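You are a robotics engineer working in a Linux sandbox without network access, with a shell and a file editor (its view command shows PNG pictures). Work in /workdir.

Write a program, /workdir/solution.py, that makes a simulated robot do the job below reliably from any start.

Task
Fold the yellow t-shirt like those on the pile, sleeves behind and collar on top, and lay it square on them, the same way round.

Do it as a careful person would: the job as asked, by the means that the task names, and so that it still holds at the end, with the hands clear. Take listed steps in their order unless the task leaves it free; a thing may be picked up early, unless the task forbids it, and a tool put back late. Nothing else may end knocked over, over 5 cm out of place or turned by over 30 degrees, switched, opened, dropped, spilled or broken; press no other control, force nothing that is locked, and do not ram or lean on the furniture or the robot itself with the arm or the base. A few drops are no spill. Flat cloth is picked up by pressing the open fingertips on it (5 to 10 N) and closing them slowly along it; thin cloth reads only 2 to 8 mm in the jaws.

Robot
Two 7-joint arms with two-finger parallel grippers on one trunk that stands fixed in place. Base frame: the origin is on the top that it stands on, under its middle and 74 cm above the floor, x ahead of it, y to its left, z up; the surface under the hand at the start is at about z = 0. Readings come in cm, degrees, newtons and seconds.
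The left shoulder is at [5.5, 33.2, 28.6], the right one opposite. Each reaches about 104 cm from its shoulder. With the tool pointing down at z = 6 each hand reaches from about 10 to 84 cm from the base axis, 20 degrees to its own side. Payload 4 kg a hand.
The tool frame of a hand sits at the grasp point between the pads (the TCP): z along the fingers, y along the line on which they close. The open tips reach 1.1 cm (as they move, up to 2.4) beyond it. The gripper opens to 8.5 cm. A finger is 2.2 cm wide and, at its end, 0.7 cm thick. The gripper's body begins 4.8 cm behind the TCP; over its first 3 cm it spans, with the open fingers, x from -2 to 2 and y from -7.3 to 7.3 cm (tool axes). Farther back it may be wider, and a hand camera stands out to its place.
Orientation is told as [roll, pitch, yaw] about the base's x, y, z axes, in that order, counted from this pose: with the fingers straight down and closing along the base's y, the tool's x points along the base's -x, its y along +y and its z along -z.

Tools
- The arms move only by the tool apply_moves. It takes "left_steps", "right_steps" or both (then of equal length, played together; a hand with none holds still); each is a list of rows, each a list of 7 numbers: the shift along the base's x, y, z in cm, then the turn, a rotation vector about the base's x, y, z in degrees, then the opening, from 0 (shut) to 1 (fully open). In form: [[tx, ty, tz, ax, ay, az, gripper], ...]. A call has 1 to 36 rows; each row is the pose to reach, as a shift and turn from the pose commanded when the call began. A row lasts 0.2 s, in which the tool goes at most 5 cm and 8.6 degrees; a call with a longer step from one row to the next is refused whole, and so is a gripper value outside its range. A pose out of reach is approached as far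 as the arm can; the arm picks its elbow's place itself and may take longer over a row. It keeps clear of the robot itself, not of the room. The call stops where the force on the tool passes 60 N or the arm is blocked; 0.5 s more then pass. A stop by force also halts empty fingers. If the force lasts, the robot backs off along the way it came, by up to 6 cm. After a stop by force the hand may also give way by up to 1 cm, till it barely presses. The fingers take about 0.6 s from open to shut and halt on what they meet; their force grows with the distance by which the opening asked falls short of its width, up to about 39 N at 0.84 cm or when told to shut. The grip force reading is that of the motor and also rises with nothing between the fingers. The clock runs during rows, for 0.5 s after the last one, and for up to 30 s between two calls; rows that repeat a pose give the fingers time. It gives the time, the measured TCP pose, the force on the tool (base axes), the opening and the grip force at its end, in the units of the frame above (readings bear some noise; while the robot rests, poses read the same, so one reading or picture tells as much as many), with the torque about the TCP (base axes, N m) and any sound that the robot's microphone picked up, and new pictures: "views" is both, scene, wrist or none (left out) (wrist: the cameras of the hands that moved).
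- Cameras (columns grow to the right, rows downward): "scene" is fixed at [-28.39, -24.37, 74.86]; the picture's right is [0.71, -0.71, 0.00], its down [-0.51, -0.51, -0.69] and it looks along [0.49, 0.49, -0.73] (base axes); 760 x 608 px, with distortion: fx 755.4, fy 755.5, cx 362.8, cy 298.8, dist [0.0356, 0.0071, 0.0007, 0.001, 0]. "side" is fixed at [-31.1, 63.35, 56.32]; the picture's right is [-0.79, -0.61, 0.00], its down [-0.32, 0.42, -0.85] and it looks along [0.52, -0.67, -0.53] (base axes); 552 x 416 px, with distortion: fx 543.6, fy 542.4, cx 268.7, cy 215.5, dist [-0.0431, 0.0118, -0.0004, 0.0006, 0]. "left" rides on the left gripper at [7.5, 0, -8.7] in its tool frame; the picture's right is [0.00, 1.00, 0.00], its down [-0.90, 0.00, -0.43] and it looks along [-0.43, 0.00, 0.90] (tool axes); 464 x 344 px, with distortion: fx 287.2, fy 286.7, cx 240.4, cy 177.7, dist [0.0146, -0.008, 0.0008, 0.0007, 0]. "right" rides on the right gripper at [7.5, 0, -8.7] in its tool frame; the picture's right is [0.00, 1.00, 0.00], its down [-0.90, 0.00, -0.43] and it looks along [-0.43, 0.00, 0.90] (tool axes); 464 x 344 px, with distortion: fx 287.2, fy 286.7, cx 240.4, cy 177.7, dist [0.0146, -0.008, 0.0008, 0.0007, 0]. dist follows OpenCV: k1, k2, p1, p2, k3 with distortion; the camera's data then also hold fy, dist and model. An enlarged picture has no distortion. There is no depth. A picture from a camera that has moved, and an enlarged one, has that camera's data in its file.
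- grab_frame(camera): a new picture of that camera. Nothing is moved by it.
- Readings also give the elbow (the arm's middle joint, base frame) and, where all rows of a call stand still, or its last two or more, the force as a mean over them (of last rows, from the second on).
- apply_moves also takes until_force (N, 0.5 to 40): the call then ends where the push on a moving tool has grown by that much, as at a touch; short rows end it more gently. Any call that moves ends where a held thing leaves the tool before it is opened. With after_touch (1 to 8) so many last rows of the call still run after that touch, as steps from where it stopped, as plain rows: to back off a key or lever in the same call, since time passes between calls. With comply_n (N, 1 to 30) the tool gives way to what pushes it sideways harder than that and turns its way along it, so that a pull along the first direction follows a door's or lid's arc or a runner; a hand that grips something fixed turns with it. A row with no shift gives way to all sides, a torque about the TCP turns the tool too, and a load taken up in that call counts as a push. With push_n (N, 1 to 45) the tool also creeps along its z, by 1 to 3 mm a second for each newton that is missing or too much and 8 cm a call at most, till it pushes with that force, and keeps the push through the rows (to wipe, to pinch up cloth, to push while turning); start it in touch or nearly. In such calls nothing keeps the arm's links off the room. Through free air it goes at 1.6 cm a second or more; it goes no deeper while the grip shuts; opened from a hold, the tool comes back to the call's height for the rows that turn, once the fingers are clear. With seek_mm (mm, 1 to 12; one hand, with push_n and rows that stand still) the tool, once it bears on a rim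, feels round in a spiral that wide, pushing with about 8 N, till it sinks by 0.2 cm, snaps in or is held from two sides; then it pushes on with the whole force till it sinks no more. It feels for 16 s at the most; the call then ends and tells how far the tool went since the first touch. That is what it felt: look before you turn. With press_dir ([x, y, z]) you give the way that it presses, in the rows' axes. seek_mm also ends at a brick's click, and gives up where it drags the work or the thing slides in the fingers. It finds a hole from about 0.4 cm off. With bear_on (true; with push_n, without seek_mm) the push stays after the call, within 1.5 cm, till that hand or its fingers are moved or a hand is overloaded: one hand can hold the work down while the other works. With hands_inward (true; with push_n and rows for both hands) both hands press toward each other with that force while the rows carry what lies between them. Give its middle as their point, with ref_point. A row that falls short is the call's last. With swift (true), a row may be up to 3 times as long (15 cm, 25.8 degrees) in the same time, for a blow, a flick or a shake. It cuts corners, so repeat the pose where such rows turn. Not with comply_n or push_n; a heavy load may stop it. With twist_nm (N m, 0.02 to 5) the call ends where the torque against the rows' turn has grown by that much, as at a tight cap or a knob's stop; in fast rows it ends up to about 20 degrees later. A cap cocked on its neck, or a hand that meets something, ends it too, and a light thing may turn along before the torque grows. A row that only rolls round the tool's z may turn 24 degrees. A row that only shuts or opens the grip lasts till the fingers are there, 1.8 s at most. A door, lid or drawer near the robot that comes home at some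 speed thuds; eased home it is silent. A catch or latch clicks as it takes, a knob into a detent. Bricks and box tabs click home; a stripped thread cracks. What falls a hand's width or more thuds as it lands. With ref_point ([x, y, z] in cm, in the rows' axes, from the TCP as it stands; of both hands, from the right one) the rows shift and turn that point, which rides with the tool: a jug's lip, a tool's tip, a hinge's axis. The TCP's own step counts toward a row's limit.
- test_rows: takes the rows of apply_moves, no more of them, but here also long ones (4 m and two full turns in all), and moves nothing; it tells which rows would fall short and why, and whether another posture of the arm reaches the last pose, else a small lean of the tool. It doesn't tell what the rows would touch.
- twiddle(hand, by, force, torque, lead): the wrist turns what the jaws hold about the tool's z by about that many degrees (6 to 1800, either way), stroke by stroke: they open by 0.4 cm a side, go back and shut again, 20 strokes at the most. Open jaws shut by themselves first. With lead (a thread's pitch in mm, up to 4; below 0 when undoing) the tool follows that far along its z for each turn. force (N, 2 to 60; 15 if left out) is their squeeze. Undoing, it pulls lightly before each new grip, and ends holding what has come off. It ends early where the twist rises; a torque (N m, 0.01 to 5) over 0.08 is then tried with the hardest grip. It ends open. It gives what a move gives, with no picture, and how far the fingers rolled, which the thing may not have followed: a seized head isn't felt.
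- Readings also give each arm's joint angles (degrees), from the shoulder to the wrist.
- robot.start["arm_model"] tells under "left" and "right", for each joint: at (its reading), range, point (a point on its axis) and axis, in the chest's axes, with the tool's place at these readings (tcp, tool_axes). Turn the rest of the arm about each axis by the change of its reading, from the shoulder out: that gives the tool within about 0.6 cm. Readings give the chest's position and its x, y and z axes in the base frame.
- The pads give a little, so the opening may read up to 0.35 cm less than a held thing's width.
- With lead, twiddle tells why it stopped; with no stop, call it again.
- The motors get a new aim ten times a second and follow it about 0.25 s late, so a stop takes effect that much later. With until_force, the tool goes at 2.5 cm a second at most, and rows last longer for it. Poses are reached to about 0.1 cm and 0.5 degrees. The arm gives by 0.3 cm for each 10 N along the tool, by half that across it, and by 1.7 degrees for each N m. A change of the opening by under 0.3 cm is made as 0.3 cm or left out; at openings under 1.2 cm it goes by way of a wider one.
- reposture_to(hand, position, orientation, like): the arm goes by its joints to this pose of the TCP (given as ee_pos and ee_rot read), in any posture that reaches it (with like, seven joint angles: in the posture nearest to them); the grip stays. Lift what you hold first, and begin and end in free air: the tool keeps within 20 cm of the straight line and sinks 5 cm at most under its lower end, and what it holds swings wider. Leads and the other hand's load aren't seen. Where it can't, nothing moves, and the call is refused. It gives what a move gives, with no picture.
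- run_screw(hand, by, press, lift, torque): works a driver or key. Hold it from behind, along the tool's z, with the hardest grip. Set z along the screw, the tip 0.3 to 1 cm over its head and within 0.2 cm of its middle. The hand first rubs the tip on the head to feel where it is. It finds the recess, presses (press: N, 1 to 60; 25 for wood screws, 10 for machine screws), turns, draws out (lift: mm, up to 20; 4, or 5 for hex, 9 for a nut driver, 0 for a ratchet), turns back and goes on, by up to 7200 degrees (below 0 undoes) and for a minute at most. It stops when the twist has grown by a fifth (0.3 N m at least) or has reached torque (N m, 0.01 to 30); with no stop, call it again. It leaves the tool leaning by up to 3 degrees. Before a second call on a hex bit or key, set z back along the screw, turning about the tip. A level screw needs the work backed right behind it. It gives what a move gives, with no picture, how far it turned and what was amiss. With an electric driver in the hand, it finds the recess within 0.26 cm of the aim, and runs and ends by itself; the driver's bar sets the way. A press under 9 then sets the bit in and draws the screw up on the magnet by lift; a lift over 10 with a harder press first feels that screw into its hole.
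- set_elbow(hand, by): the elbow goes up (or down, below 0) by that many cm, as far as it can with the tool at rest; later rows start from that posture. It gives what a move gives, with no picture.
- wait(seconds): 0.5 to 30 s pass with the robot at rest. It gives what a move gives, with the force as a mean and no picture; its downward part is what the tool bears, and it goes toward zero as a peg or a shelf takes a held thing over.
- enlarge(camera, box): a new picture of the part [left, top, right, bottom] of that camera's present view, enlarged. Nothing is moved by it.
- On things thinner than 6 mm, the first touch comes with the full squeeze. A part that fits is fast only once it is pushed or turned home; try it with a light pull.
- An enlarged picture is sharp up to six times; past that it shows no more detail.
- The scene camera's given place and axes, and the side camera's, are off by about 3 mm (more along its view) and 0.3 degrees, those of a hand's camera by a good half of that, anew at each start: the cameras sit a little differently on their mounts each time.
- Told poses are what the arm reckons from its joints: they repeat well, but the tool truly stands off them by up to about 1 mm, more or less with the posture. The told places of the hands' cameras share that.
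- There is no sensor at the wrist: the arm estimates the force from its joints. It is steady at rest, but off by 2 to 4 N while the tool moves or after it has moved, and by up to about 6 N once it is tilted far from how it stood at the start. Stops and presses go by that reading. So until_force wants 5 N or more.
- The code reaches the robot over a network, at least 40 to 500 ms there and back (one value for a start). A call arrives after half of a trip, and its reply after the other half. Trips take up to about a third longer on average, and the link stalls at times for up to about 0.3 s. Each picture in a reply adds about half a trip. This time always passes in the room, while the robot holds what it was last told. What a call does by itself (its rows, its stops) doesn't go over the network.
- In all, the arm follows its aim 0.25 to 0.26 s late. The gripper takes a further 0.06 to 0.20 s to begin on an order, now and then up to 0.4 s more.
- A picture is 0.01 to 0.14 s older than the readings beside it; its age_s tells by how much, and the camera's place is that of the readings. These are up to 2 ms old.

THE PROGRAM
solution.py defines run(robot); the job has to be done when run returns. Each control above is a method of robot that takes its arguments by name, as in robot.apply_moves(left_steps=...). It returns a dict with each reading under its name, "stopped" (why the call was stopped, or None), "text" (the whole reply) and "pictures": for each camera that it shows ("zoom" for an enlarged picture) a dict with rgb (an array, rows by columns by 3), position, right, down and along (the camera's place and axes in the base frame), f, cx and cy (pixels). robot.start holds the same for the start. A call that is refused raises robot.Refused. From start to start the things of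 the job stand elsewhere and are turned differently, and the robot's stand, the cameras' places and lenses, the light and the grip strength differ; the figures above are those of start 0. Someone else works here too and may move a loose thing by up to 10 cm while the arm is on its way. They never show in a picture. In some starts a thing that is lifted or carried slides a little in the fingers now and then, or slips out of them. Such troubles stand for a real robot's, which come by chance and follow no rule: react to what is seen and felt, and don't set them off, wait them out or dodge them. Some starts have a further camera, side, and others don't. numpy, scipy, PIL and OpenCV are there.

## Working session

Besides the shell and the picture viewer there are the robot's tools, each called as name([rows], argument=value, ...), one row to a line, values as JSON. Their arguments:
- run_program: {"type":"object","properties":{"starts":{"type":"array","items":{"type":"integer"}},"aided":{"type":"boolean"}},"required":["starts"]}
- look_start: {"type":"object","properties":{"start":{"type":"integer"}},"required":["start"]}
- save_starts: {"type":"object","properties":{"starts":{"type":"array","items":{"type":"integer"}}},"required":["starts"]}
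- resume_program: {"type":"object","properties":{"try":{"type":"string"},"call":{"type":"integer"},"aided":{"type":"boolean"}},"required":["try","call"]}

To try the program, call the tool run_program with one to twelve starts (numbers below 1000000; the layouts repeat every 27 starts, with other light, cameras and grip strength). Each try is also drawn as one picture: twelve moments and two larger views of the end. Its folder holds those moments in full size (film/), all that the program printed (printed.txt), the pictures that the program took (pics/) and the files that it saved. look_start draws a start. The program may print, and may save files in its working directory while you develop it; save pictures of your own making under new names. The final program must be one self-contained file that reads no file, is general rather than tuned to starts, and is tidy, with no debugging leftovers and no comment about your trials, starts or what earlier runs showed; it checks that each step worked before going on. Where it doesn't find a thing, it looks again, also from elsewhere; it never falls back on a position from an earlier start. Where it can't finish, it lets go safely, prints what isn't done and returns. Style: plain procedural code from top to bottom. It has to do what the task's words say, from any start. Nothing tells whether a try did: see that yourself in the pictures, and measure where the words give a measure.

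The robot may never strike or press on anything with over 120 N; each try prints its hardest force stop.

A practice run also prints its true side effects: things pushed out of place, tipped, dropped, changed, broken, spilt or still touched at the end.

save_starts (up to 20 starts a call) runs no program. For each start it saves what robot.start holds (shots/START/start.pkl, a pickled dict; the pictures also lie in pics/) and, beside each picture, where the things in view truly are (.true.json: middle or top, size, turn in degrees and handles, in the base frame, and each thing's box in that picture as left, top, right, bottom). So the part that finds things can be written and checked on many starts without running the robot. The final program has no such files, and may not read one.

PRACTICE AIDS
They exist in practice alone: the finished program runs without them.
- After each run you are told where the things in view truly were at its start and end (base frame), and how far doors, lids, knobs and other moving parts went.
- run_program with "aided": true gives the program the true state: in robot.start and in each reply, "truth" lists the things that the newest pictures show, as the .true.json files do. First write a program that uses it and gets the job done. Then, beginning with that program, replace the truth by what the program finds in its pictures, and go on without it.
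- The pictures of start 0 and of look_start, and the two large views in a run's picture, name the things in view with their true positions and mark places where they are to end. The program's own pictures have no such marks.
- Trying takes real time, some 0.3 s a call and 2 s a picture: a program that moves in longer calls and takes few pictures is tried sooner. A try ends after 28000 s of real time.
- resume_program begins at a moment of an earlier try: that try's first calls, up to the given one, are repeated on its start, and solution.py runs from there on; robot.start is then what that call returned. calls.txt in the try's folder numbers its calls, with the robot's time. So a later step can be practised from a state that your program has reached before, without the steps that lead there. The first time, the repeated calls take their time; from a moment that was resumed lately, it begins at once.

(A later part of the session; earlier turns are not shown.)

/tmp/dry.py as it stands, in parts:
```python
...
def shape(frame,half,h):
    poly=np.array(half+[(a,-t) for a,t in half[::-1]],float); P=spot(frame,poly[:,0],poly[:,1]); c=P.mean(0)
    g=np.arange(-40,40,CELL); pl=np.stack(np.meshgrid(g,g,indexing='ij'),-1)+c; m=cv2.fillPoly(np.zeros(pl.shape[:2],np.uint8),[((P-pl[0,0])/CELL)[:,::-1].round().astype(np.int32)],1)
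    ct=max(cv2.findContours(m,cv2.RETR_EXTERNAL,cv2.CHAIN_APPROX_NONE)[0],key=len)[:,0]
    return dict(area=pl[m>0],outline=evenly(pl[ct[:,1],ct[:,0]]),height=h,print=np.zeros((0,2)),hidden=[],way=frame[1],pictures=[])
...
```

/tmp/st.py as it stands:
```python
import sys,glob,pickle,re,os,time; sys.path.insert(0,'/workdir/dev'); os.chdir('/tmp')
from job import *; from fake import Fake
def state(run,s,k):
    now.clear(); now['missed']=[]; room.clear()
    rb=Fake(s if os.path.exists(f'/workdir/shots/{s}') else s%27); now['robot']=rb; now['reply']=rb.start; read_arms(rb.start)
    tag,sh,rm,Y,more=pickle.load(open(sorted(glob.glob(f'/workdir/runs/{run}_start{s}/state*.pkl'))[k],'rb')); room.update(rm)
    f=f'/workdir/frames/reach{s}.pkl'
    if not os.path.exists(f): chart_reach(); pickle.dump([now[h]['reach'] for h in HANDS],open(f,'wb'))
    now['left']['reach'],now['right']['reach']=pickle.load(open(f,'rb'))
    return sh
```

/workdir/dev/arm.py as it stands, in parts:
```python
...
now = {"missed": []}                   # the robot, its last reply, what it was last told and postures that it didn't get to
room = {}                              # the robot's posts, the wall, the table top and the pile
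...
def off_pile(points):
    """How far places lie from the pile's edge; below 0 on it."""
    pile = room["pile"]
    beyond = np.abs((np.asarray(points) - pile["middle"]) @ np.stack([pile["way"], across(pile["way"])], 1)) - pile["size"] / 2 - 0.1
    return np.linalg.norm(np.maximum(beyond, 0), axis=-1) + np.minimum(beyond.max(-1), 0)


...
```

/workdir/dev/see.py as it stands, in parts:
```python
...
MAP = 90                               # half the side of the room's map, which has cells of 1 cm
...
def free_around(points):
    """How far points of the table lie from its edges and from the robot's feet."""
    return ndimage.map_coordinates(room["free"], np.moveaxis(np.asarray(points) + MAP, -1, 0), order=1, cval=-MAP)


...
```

View /workdir/dev/v.png

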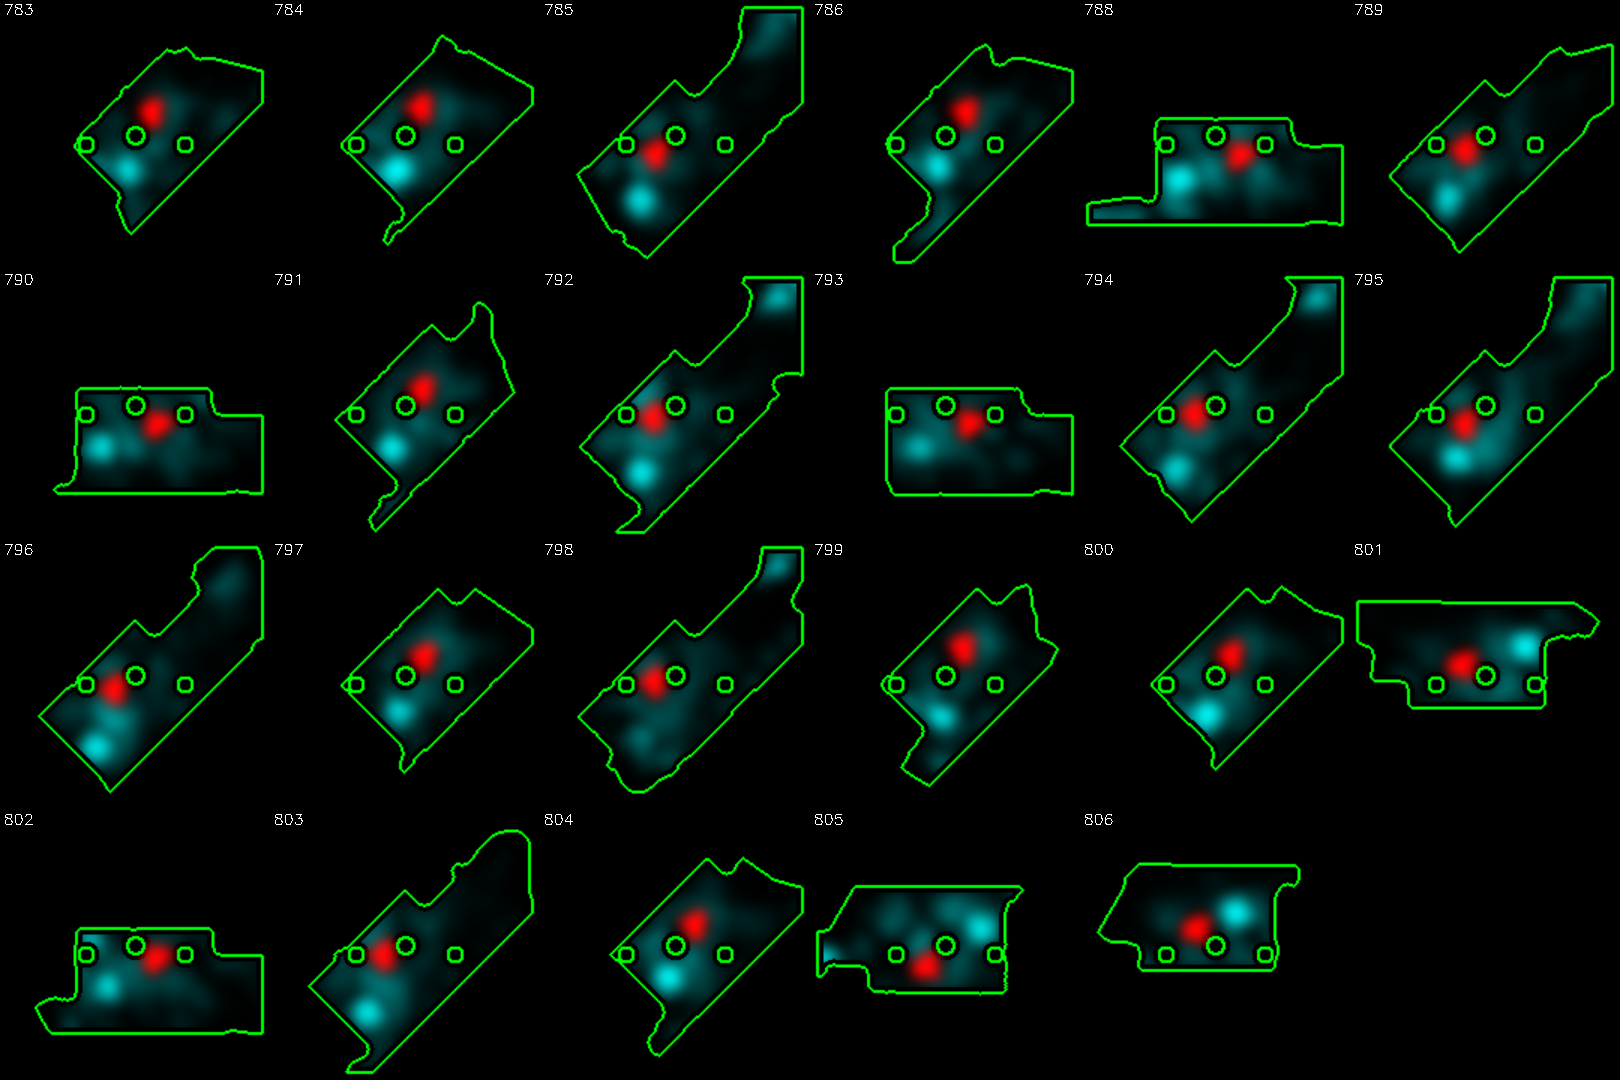

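```bash
cd /workdir && export OMP_NUM_THREADS=1 OPENBLAS_NUM_THREADS=1 && for s in 806 805 795 804; do echo "## $s"; awk '/=== transfer/{f=1} f' runs/036_start$s/log.txt | grep -v -E "hop|own|test" | cut -c1-200 | head -24; done; python dev/states.py 036 '-3:' 34 420 1 806 805 804
```

```text
## 806
[1828s t=475.7] === transfer [18.5 17.6] 
[1828s t=475.7] plan 10.3 {'left': ([-33.0, -8.2, 0.3], [0.13, -0.32, -0.94], 0), 'right': ([-29.0, -20.2, 0.3], [0.0, 0.0, -1.0], 0)} 
[1841s t=487.0] moved? 0.0 0.6000000000000001 277.12000000000006 
[1849s t=488.8] move True 
     left [-33.27, -7.51, 2.88] [0.1, -20.3, -68.1] F [0.9, -0.4, 2.7] open 4.29 [138, 51, -10, 88, 42, 44, 72]
     right [-29.02, -20.12, 2.88] [-0.5, -0.3, 112.1] F [1.7, 0.0, 12.1] open 4.36 [160, 36, -1, 120, 2, 24, 130]
[1866s t=490.0] move True 
     left [-33.35, -7.6, 3.07] [-0.2, -20.4, -68.0] F [0.8, -0.6, 3.8] open 0.44 [139, 51, -10, 88, 42, 44, 72]
     right [-29.19, -20.07, 3.06] [0.0, -0.4, 112.5] F [1.6, 0.3, 13.9] open 0.64 [159, 36, -1, 120, 2, 24, 130]
[1923s t=494.9] move True 
     left [-36.4, 15.15, 30.52] [-2.0, -8.4, -67.0] F [0.5, -1.6, -0.9] open 0.44 [144, 23, -28, 82, 19, 79, 73]
     right [-31.53, 2.52, 30.56] [-9.8, -7.1, 113.6] F [1.1, -0.7, 1.2] open 0.59 [144, 28, 0, 71, 12, 80, 147]
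[1972s t=498.5] move True 
     left [-19.26, 22.58, 8.01] [9.1, -13.0, -68.0] F [-1.0, -2.1, 0.1] open 0.4 [154, 29, -20, 126, 30, 43, 49]
     right [-14.69, 10.49, 8.07] [-22.3, 8.9, 111.3] F [1.0, -0.1, 5.1] open 0.59 [130, 47, 4, 84, 18, 64, 157]
[1995s t=500.3] move True 
     left [-16.43, 23.76, 14.84] [9.0, -13.0, -68.0] F [0.5, -2.4, -1.6] open 3.12 [149, 17, -27, 127, 21, 53, 57]
     right [-11.83, 11.57, 15.07] [-22.2, 8.8, 111.3] F [1.7, -1.2, 1.6] open 3.19 [127, 41, 4, 82, 18, 71, 162]
[1995s t=500.3] carried True 18 18 
[2027s t=530.6] look right 0.7 
[2028s t=531.8] move True 
     right [-8.17, 19.15, 22.22] [7.4, 35.7, 33.9] F [1.0, -0.3, 0.9] open 8.51 [82, 45, -11, 66, -26, 84, 127]
[2030s t=533.3] move True 
     right [-8.16, 19.15, 22.22] [7.3, 35.7, 33.9] F [1.0, -0.3, 0.9] open 3.12 [82, 45, -11, 66, -26, 84, 127]
## 805
[2215s t=639.8] === transfer [20.5 17.3] 
[2215s t=639.8] plan 23.1 {'left': ([-23.2, 9.9, 0.3], [-0.05, -0.17, -0.98], 0), 'right': ([-27.4, -2.5, 0.3], [0.05, 0.17, -0.98], 0)} 
[2229s t=654.1] moved? 0.0 0.08000000000000002 260.88000000000005 
[2238s t=656.6] move True 
     left [-23.08, 10.3, 2.82] [0.4, -10.0, -108.1] F [-0.2, -1.4, 6.7] open 4.32 [143, 34, -6, 129, 48, 14, 94]
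     right [-27.56, -2.88, 2.94] [-0.1, 10.1, -108.2] F [0.9, -2.0, 6.4] open 4.29 [137, 41, -11, 109, 34, 32, -103]
[2262s t=658.6] move True 
     left [-23.11, 10.28, 3.01] [0.2, -10.3, -108.1] F [1.5, -0.9, 10.6] open 0.64 [143, 34, -6, 129, 48, 14, 94]
     right [-27.6, -2.86, 3.08] [-0.3, 10.3, -108.3] F [1.5, -1.2, 10.2] open 0.55 [137, 41, -11, 109, 34, 32, -103]
[2375s t=666.1] move True 
     left [-5.69, 30.66, 7.65] [43.5, -19.4, -97.9] F [0.1, -1.1, 1.3] open 0.55 [166, 51, -40, 128, 32, 66, 34]
     right [-5.29, 15.11, 7.88] [29.3, 29.6, -82.4] F [-2.3, -1.4, 5.0] open 0.43 [136, 42, 13, 114, 67, 34, -97]
[2390s t=668.0] move True 
     left [-2.72, 30.64, 15.27] [43.5, -19.5, -97.8] F [0.3, -1.6, -1.9] open 3.16 [161, 37, -48, 132, 22, 74, 39]
     right [-2.18, 15.1, 15.11] [29.5, 29.2, -82.3] F [0.6, -2.5, 1.0] open 3.13 [130, 31, 10, 115, 61, 39, -83]
[2390s t=668.0] carried True 17 17 
[2405s t=683.9] look left 1.1 
[2406s t=685.4] move True 
     left [-1.22, 17.35, 29.94] [0.1, 25.4, -29.7] F [1.7, -2.0, -0.8] open 8.47 [71, -8, -6, 121, -19, 85, 137]
[2408s t=687.2] move True 
     left [-1.22, 17.35, 29.94] [0.1, 25.4, -29.7] F [1.6, -1.9, -0.6] open 3.19 [71, -8, -6, 121, -19, 85, 137]
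[2408s t=687.2] shirt 1 [-9.7 23. ] 359 hidden 7 slant 0.17 
[2408s t=687.2] RESULT [ 0.5  2.5 -0.2 -0.5] 2 [23.3 17.7] out 0.9 
[2409s t=687.2] TROUBLE the folded shirt isn't square on the pile 
## 795
[2256s t=592.7] === transfer [20.  17.3] 
[2256s t=592.7] plan 5.7 {'right': ([33.0, -2.5, 0.3], [-0.01, 0.17, -0.98], 0), 'left': ([30.6, 9.6, 0.3], [0.0, 0.0, -1.0], 0)} 
[2284s t=620.8] moved? 0.0 0.16000000000000003 257.16 
[2291s t=622.6] move True 
     right [32.99, -2.9, 3.02] [0.1, -10.1, 92.2] F [-1.1, -0.5, 8.1] open 4.33 [36, 37, -8, 121, -12, 16, -118]
     left [30.5, 9.57, 2.9] [-0.4, 0.1, -87.8] F [-1.6, -0.6, 11.5] open 4.37 [57, 35, 19, 127, -29, 23, -106]
[2312s t=624.1] move True 
     right [32.86, -2.88, 3.22] [0.0, -10.1, 92.4] F [-1.9, -0.2, 11.9] open 0.68 [37, 36, -7, 122, -12, 16, -119]
     left [30.72, 9.43, 3.17] [0.1, 0.1, -87.7] F [-0.3, 0.6, 15.2] open 0.57 [58, 34, 20, 127, -29, 23, -107]
[2398s t=629.5] move True 
     right [49.77, -22.25, 30.43] [-1.7, -9.5, 101.7] F [-0.5, 0.8, -1.0] open 0.65 [21, 19, 20, 85, -16, 77, -77]
     left [46.91, -9.15, 30.4] [3.6, -11.2, -78.8] F [-1.1, -0.6, 0.6] open 0.53 [56, 31, 23, 67, -17, 73, -136]
[2465s t=633.3] move True 
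     right [31.49, -26.2, 7.83] [10.1, -12.1, 101.0] F [1.3, -0.5, 1.0] open 0.65 [14, 27, 14, 129, -26, 40, -56]
     left [28.28, -13.18, 7.92] [3.8, -11.4, -78.3] F [0.8, 0.3, 3.6] open 0.53 [77, 37, 18, 105, -21, 29, -148]
[2478s t=635.1] move True 
     right [28.54, -26.88, 14.72] [10.0, -12.0, 101.0] F [-0.5, 0.4, -2.0] open 3.15 [17, 14, 18, 129, -18, 52, -64]
     left [25.24, -13.66, 14.49] [3.7, -11.2, -78.4] F [-2.4, 0.8, 1.4] open 3.19 [85, 30, 24, 102, -18, 39, -154]
[2478s t=635.1] carried True 19 19 
[2479s t=635.1] no way to look left 0.8 
[2488s t=643.3] look right 0.9 
[2490s t=644.5] move True 
     right [30.74, -8.51, 29.84] [0.1, 25.4, 119.8] F [0.5, -0.6, 0.9] open 8.47 [69, 15, 8, 96, 20, 83, -126]
[2492s t=646.0] move True 
## 804
[1798s t=524.3] === transfer [18.9 17. ] 
[1799s t=524.3] plan 15.9 {'right': ([-5.1, 16.0, 0.3], [-0.17, 0.05, -0.98], 0), 'left': ([-16.4, 19.2, 0.3], [0.17, -0.05, -0.98], 0)} 
[1813s t=536.1] moved? 0.0 0.12000000000000002 256.08000000000004 
[1823s t=538.7] move True 
     right [-4.81, 15.96, 2.94] [-0.2, -10.4, 164.2] F [1.2, -0.8, 3.7] open 4.28 [92, 44, -6, 100, -9, 32, -105]
     left [-16.7, 19.29, 2.89] [-0.3, -10.0, -15.7] F [0.5, -1.0, 7.8] open 4.37 [144, 34, -16, 133, 36, 26, 4]
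[1921s t=544.5] move True 
     right [-4.88, 16.03, 3.1] [-0.4, -10.3, 164.4] F [-0.9, -2.2, 6.4] open 0.72 [92, 44, -6, 100, -9, 32, -105]
     left [-16.9, 19.2, 3.06] [-0.5, -9.6, -15.7] F [-0.2, -1.6, 10.2] open 0.68 [144, 34, -16, 133, 36, 26, 4]
[2001s t=550.9] move True 
     right [36.64, -4.59, 30.44] [7.6, -6.6, 114.6] F [-0.6, 0.9, -0.2] open 0.65 [49, 20, 17, 84, -13, 84, -95]
     left [29.85, 6.53, 30.37] [30.1, -15.9, -69.3] F [0.7, -0.5, -0.2] open 0.55 [90, -3, 14, 120, 40, 57, 149]
[2053s t=555.3] move True 
     right [19.68, -12.65, 7.83] [18.6, -11.7, 113.0] F [0.3, -0.8, 1.7] open 0.65 [44, 28, 9, 131, -29, 42, -75]
     left [13.95, -1.59, 7.78] [-3.1, -1.3, -65.0] F [1.5, -0.8, 4.3] open 0.48 [68, 28, -9, 124, 3, 28, 167]
[2070s t=557.8] move True 
     right [17.01, -14.0, 14.93] [18.3, -11.7, 113.1] F [0.7, 0.6, -2.1] open 3.12 [47, 14, 12, 131, -22, 53, -85]
     left [11.21, -2.8, 14.31] [-3.1, -1.3, -65.0] F [0.4, -0.5, 0.3] open 3.19 [65, 20, -18, 118, 6, 41, 159]
[2070s t=557.8] carried True 20 20 
[2079s t=569.5] look right 0.8 
[2080s t=571.1] move True 
     right [13.24, 5.69, 23.06] [12.2, 30.9, 155.7] F [0.2, -1.1, -0.7] open 8.52 [98, 34, 6, 84, 17, 89, -125]
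[2083s t=573.0] move True 
     right [13.24, 5.68, 23.05] [12.3, 31.0, 155.7] F [0.2, -1.1, -0.6] open 3.17 [98, 34, 6, 84, 17, 89, -125]
```

View /workdir/dev/v.png

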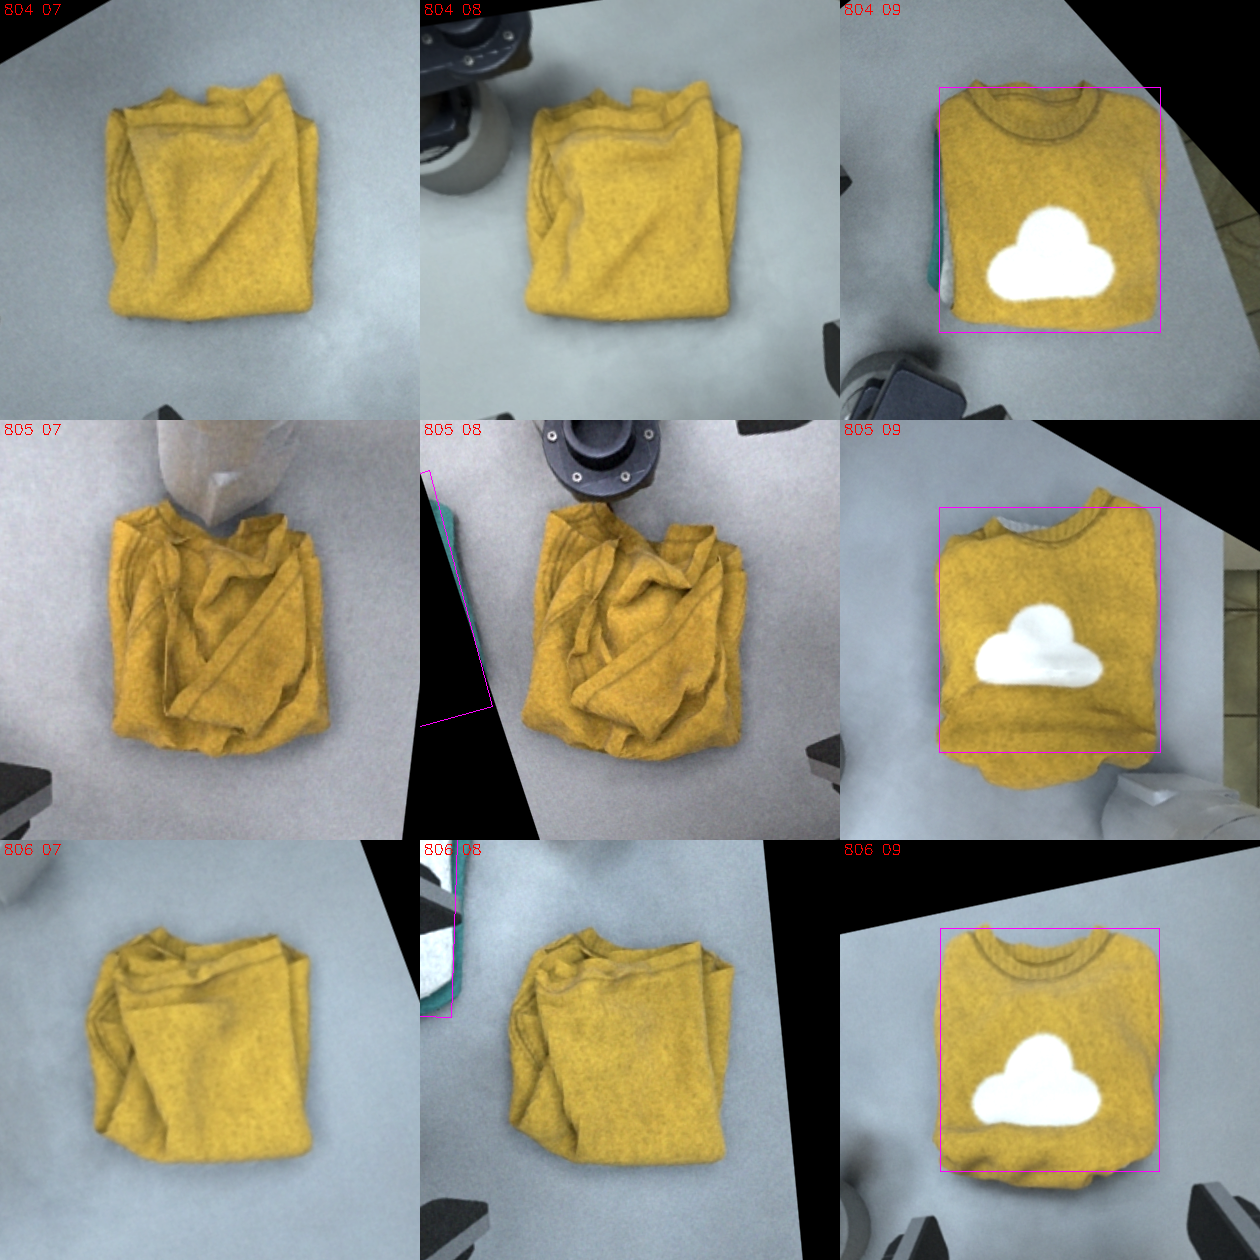

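```bash
cd /workdir && export OMP_NUM_THREADS=1 OPENBLAS_NUM_THREADS=1 && for d in runs/0[23]*_start*; do s=${d##*start}; l=$((s%27)); if [ $l = 12 -o $l = 22 ]; then echo "$d L$l $(ls $d/state* 2>/dev/null | wc -l) $(grep -h '] place' $d/log.txt | cut -d']' -f2-)"; fi; done; cat dev/states.py; for s in 795 805; do echo "## $s"; grep -E "===|] plan|carried|reach|spread size|laid|slide" runs/036_start$s/log.txt | cut -c1-190; done
```

```text
runs/022_start606 L12 14  place [27.  1.] -142 [7, 8, 43, 4, 17] 
runs/022_start616 L22 5  place [-13. -25.] -30 [67, 38, 43, 21, 28] 
runs/023_start633 L12 15  place [25.  1.] -142 6.0 [9, 8, 50, 4, 22] 
runs/023_start643 L22 19  place [-15. -23.] -38 9.5 [92, 65, 41, 23, 32] 
runs/027_start660 L12 10  place [25.  1.] -142 6.0 [9, 8, 1000, 5, 19] 
runs/027_start670 L22 4  place [-15. -23.] -30 9.5 [65, 49, 46, 16, 39] 
runs/030_start697 L22 4  place [-15. -23.] -30 9.5 [65, 48, 60, 15, 39] 
runs/031_start714 L12 7  place [-17.  33.] 38 6.0 [53, 13, 25, 27, 33] 
runs/031_start724 L22 8  place [-13. -27.] -22 6.0 [61, 32, 41, 14, 64] 
runs/032_start741 L12 10  place [-17.  33.] 38 6.0 [51, 13, 26, 27, 33] 
runs/032_start751 L22 0 
runs/033_start768 L12 11  place [-17.  33.] 38 6.0 [52, 13, 26, 27, 33] 
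runs/033_start778 L22 9  place [-13. -27.] -22 6.0 [61, 30, 46, 13, 62] 
runs/036_start795 L12 10  place [-17.  33.] 38 6.0 [53, 13, 25, 27, 32] 
runs/036_start805 L22 9  place [-15. -23.] -30 9.5 [64, 49, 57, 14, 39] 
import sys,glob,re,pickle; sys.path.insert(0,'/workdir/dev')
from see import *
# each kept look of a run as a top view, collar way up:  run slice size px per_row [starts]
sel=eval('np.s_['+sys.argv[2]+']'); S=float(sys.argv[3]); px=int(sys.argv[4]); per=int(sys.argv[5]); rows=[]
ds=sorted(glob.glob('/workdir/runs/'+sys.argv[1]+'_start*'),key=lambda d:int(d.split('start')[-1])%27)
if sys.argv[6:]: ds=[d for d in ds if d.split('start')[-1] in sys.argv[6:]]
for d in ds:
    fs=sorted(glob.glob(d+'/state*.pkl')); o=[]
    for f in (fs[sel] if isinstance(sel,slice) else [fs[i] for i in np.atleast_1d(sel) if -len(fs)<=i<len(fs)]):
        tag,sh,rm,Y,more=pickle.load(open(f,'rb')); room.update(rm); a=sh['way']; b=across(a); c=(sh['area'].min(0)+sh['area'].max(0))/2; p=rm['pile']
        if off_pile(c)<0: c=p['middle']
        g=np.linspace(S/2,-S/2,px); pl=c+g[:,None,None]*a+g[None,:,None]*b
        uv=project(sh['pictures'][0],at_height(pl,(off_pile(c)<0)*p['top']+sh['height']))[0].astype(np.float32); v=cv2.remap(sh['pictures'][0]['rgb'],uv,None,cv2.INTER_LINEAR).astype(float)
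        v=np.clip(v*(215/max(1,np.percentile(v.max(2),95))),0,255).astype(np.uint8)
        to=lambda q:(np.stack([(q-c)@b,(q-c)@a],-1)*-px/S+px/2).astype(np.int32)
        cv2.polylines(v,[to(spot((p['middle'],p['way']),np.array([1,1,-1,-1])*p['size'][0]/2,np.array([1,-1,-1,1])*p['size'][1]/2))],True,(255,0,255),1)
        cv2.putText(v,d.split('start')[-1]+' '+f[-6:-4],(3,14),0,0.5,(255,0,0),1); o.append(v)
    if o: rows.append(o)
n=max(map(len,rows)); z=np.zeros((px,px,3),np.uint8); rows=[np.hstack(r+[z]*(n-len(r))) for r in rows]
while len(rows)%per: rows.append(0*rows[0])
cv2.imwrite('/workdir/dev/v.png',np.vstack([np.hstack(rows[k:k+per]) for k in range(0,len(rows),per)])[...,::-1])
## 795
[129s t=110.1] plan 0.1 {'left': ([36.6, -18.2, 6.0], [0.0, 0.0, -1.0], 0)} 
[133s t=112.8] test every row is in reach 
[811s t=166.5] reach 1000.0 
[824s t=166.5] slide plan 15.1 6.0 [ 12. -14.   0.] [-20.  28. 135.] 1.4 
[824s t=166.5] plan 5.8 {'right': ([12.2, -13.6, 1.0], [-0.3, -0.17, -0.94], 120)} 
[858s t=196.8] test every row is in reach 
[1032s t=226.3] reach 10.9 
[1032s t=226.3] === lay 0.71 
[1032s t=226.3] plan 10.9 {'left': ([-22.3, 39.1, 0.1], [0.05, 0.17, -0.98], 150), 'right': ([-20.7, 17.9, 0.1], [0.16, 0.07, -0.98], 0)} 
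[1047s t=239.8] test every row is in reach 
[1133s t=252.2] carried True 11 11 
[1148s t=266.9] laid 26.9 44.1 print 0 [-0.7 -0.3] 
[1148s t=266.9] === spread [ 5.3 -0.3] 0 
[1149s t=266.9] plan 59.3 {'left': ([-34.2, 33.8, 0.1], [0.0, 0.0, -1.0], 0), 'right': ([-23.0, 18.9, 0.1], [-0.05, 0.34, -0.94], 150)} 
[1158s t=274.7] test right hand would fall short: row 9, 10 (row 9: the arm would meet the other arm; short by 1.8 cm and 5.0 degrees; another posture of the arm reaches the last pose) 
[1159s t=274.7] plan 67.5 {'left': ([-32.4, 31.4, 0.1], [0.0, 0.0, -1.0], 0), 'right': ([-22.4, 18.1, 0.1], [-0.07, 0.5, -0.87], 150)} 
[1178s t=292.8] test right hand would fall short: row 9 (row 9: the arm would meet the other arm; short by 0.9 cm and 1.0 degrees; another posture of the arm reaches the last pose) 
[1273s t=304.6] carried True 10 10 
[1586s t=354.0] spread size [35.1 40.1] [0.7 4.3] False ahead 3.4 
[1586s t=354.0] spread size [35.1 40.1] [0.7 4.3] False ahead 3.4 
[1587s t=354.0] spread size [35.1 40.1] [0.7 4.3] False ahead 3.4 
[1587s t=354.0] === side -1 [8.9 6.6] 2 
[1587s t=354.0] plan 30.5 {'left': ([-0.6, 24.9, 0.1], [0.43, 0.25, -0.87], 0), 'right': ([-24.4, 16.7, 0.1], [0.15, 0.09, -0.98], 0)} 
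[1720s t=374.3] test every row is in reach 
[1826s t=386.0] carried True 6 6 
[1856s t=411.3] reached [5.2 5.4 8.2 7.6 6.9 7.  7.3 7.6 7.5 7.9 7.9 7.9 8.  7.8 8.2 7.6] 
[1856s t=411.3] === side 1 [9.4 6.6] 2 
[1856s t=411.3] plan 37.1 {'left': ([-20.0, 55.5, 0.1], [0.43, 0.26, -0.87], 0), 'right': ([-33.8, 32.3, 0.1], [0.17, 0.3, -0.94], 30)} 
[1883s t=438.6] test every row is in reach 
[1942s t=446.7] carried True 6 6 
[1980s t=479.5] reached [ 7.4  7.7  8.1  8.5  8.9  9.2  9.5  9.5  9.8 10.1 10.2 10.5 10.5 10.6
[1981s t=479.5] reach 36.6 
[1981s t=479.5] === half [37.  17.1] [11.8 13.9 16.2 15.3 15.9 16.3 16.7 17.  17.3 17.1 16.8] 
[1981s t=479.5] plan 36.6 {'left': ([-34.2, 28.8, 0.1], [0.0, 0.0, -1.0], 150), 'right': ([-28.6, 21.5, 0.1], [-0.14, 0.48, -0.87], 165)} 
[2010s t=512.3] test every row is in reach 
[2062s t=520.7] carried True 6 6 
[2109s t=534.5] reach 1000.0 
[2116s t=534.5] slide plan 12.0 6.6 [-11.  37.   0.] [ 25.   1. 165.] 1.7 
[2116s t=534.5] plan 1.7 {'right': ([-11.0, 37.5, 1.0], [-0.09, 0.15, -0.98], 30)} 
[2138s t=564.0] test every row is in reach 
[2250s t=587.0] reach 5.7 
[2256s t=592.7] === transfer [20.  17.3] 
[2256s t=592.7] plan 5.7 {'right': ([33.0, -2.5, 0.3], [-0.01, 0.17, -0.98], 0), 'left': ([30.6, 9.6, 0.3], [0.0, 0.0, -1.0], 0)} 
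[2283s t=620.8] test every row is in reach 
[2478s t=635.1] carried True 19 19 
[2493s t=646.0] === transfer [21.4 17.9] 
[2493s t=646.0] plan 5.3 {'left': ([25.9, -14.6, 4.2], [0.06, -0.16, -0.98], 0), 'right': ([29.4, -26.6, 4.2], [-0.06, 0.16, -0.98], 0)} 
[2500s t=654.7] test every row is in reach 
[2629s t=667.9] carried True 16 16 
## 805
[198s t=172.5] plan 0.6 {'right': ([-11.4, 23.4, 6.0], [0.0, 0.0, -1.0], 0)} 
[202s t=176.3] test every row is in reach 
[603s t=229.2] reach 1000.0 
[713s t=229.2] slide plan 39.6 6.0 [ 14. -12.   0.] [-22. -14. -45.] 1.2 
[714s t=229.2] plan 1.8 {'left': ([13.5, -12.3, 1.0], [0.0, 0.0, -1.0], 90)} 
[739s t=259.4] test every row is in reach 
[965s t=286.7] reach 33.6 
[984s t=286.7] slide plan 37.5 3.9 [-22. -15.   0.] [-22. -15.   0.] 10.0 
[984s t=286.7] === lay 0.7 
[985s t=286.7] plan 33.6 {'left': ([-21.6, -4.2, 0.1], [0.0, 0.0, -1.0], 150), 'right': ([-25.3, -25.3, 0.1], [0.0, 0.0, -1.0], 30)} 
[1016s t=325.9] test every row is in reach 
[1135s t=342.7] carried True 11 11 
[1159s t=369.0] laid 27.9 44.2 print 0 [-1.  -0.3] 
[1159s t=369.0] === spread [ 8.5 -0.3] 0 
[1159s t=369.0] plan 68.7 {'left': ([-19.7, -11.0, 0.1], [0.0, -0.34, -0.94], 30), 'right': ([-28.2, -25.3, 0.1], [0.0, 0.0, -1.0], 0)} 
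[1180s t=389.4] test every row is in reach 
[1283s t=402.5] carried True 10 10 
[1418s t=427.6] spread size [34.8 41.1] [0.9 3.4] True ahead 3.7 
[1418s t=427.6] spread size [34.8 41.1] [0.9 3.4] True ahead 3.7 
[1418s t=427.6] spread size [34.8 41.1] [0.9 3.4] True ahead 3.7 
[1418s t=427.6] === side 1 [8.9 6.6] 2 
[1418s t=427.6] plan 18.2 {'left': ([4.3, -11.3, 0.1], [-0.17, 0.03, -0.98], 15), 'right': ([-22.9, -7.3, 0.1], [0.0, 0.0, -1.0], 0)} 
[1529s t=445.6] test every row is in reach 
[1613s t=455.5] carried True 6 6 
[1633s t=472.4] reached [4.7 6.6 6.3 7.  7.7 8.2 8.4 8.4 8.4 8.2 8.1 8.1 8.2 8.4 8.5 8.3] 
[1633s t=472.4] === side -1 [9.2 6.6] 2 
[1634s t=472.4] plan 34.2 {'right': ([-14.7, -46.1, 0.1], [0.3, -0.16, -0.94], 0), 'left': ([-32.7, -25.3, 0.1], [-0.49, 0.11, -0.87], 15)} 
[1652s t=490.0] test every row is in reach 
[1754s t=503.2] carried True 6 6 
[1832s t=516.9] reached [6.  8.3 8.  7.5 7.8 8.  8.1 8.1 8.2 8.2 8.1 7.9 7.8 7.9 8.  7.6] 
[1832s t=516.9] reach 26.3 
[1832s t=516.9] === half [35.4 17.1] [11.4 14.7 14.9 16.2 17.1 17.2 17.  16.8 16.8 17.3 16.6] 
[1833s t=516.9] plan 26.3 {'left': ([-25.3, -11.5, 0.1], [-0.08, -0.33, -0.94], 15), 'right': ([-30.0, -19.4, 0.1], [-0.08, -0.15, -0.98], 0)} 
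[1975s t=542.8] plan 32.4 {'left': ([-25.3, -11.5, 0.1], [-0.12, -0.49, -0.87], 15), 'right': ([-30.0, -19.4, 0.1], [-0.08, -0.15, -0.98], 0)} 
[2005s t=547.8] test every row is in reach 
[2082s t=558.6] carried True 6 6 
[2095s t=571.2] reach 1000.0 
[2100s t=571.2] slide plan 23.8 6.0 [ -7. -27.   0.] [-19.   1.  15.] 0.9 
[2100s t=571.2] plan 8.4 {'right': ([-6.6, -26.5, 1.0], [0.43, -0.25, -0.87], 60)} 
[2123s t=594.9] test every row is in reach 
[2208s t=633.9] reach 22.1 
[2215s t=639.8] === transfer [20.5 17.3] 
[2215s t=639.8] plan 23.1 {'left': ([-23.2, 9.9, 0.3], [-0.05, -0.17, -0.98], 0), 'right': ([-27.4, -2.5, 0.3], [0.05, 0.17, -0.98], 0)} 
[2228s t=654.1] test every row is in reach 
[2390s t=668.0] carried True 17 17 
```

```bash
cd /workdir && export OMP_NUM_THREADS=1 OPENBLAS_NUM_THREADS=1 && cat > /tmp/ms.py <<'E'
import sys,subprocess,cv2,numpy as np
ims=[]
for a in sys.argv[3:]:
    r,s=a.split(':'); subprocess.run(['python','/workdir/dev/states.py',r,sys.argv[1],'52',sys.argv[2],'1',s]); ims.append(cv2.imread('/workdir/dev/v.png'))
w=max(i.shape[1] for i in ims); cv2.imwrite('/workdir/dev/v.png',np.vstack([np.pad(i,((0,0),(0,w-i.shape[1]),(0,0))) for i in ims]))
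E
python /tmp/ms.py '1:11' 190 022:606 023:633 027:660 032:741 033:768 031:724 033:778; cp dev/v.png /tmp/v1.png
cat > /tmp/geo.py <<'E'
import sys; sys.path.insert(0,'/tmp')
from st import *
ims=[]
for run,s in (('036',795),('036',805)):
    sh=state(run,s,3); k=6; L=70
    g=np.arange(L,-L,-1/k); pl=np.stack(np.meshgrid(g,g,indexing='ij'),-1)
    im=np.full(pl.shape[:2]+(3,),40,np.uint8); im[free_around(pl)>0]=200; im[off_pile(pl)<0]=(255,255,255)
    for h,c in (('left',(255,0,0)),('right',(0,0,255))):
        r=ndimage.map_coordinates(now[h]['reach'][...,0],np.moveaxis((pl+MAP)/3,-1,0),order=1)
        for lv,t in((3,1),(15,2)): cv2.drawContours(im,cv2.findContours((r<lv).astype(np.uint8),cv2.RETR_LIST,cv2.CHAIN_APPROX_NONE)[0],-1,c,t)
    to=lambda q:((L-q)*k)[...,::-1].astype(np.int32)
    cv2.polylines(im,[to(sh['outline'])],True,(0,180,255),2)
    for x,y,z,r in room['posts']: cv2.circle(im,tuple(to(np.array([x,y])).tolist()),int(r*k),(90,90,90),1)
    for v in range(-60,61,20):
        cv2.putText(im,f'x{v}',(2,(L-v)*k),0,0.4,(0,160,0)); cv2.putText(im,f'y{v}',((L-v)*k,12),0,0.4,(0,160,0))
    ims.append(im)
cv2.imwrite('/tmp/v2.png',np.hstack(ims))
E
python /tmp/geo.py
```

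```text
(no output)
```

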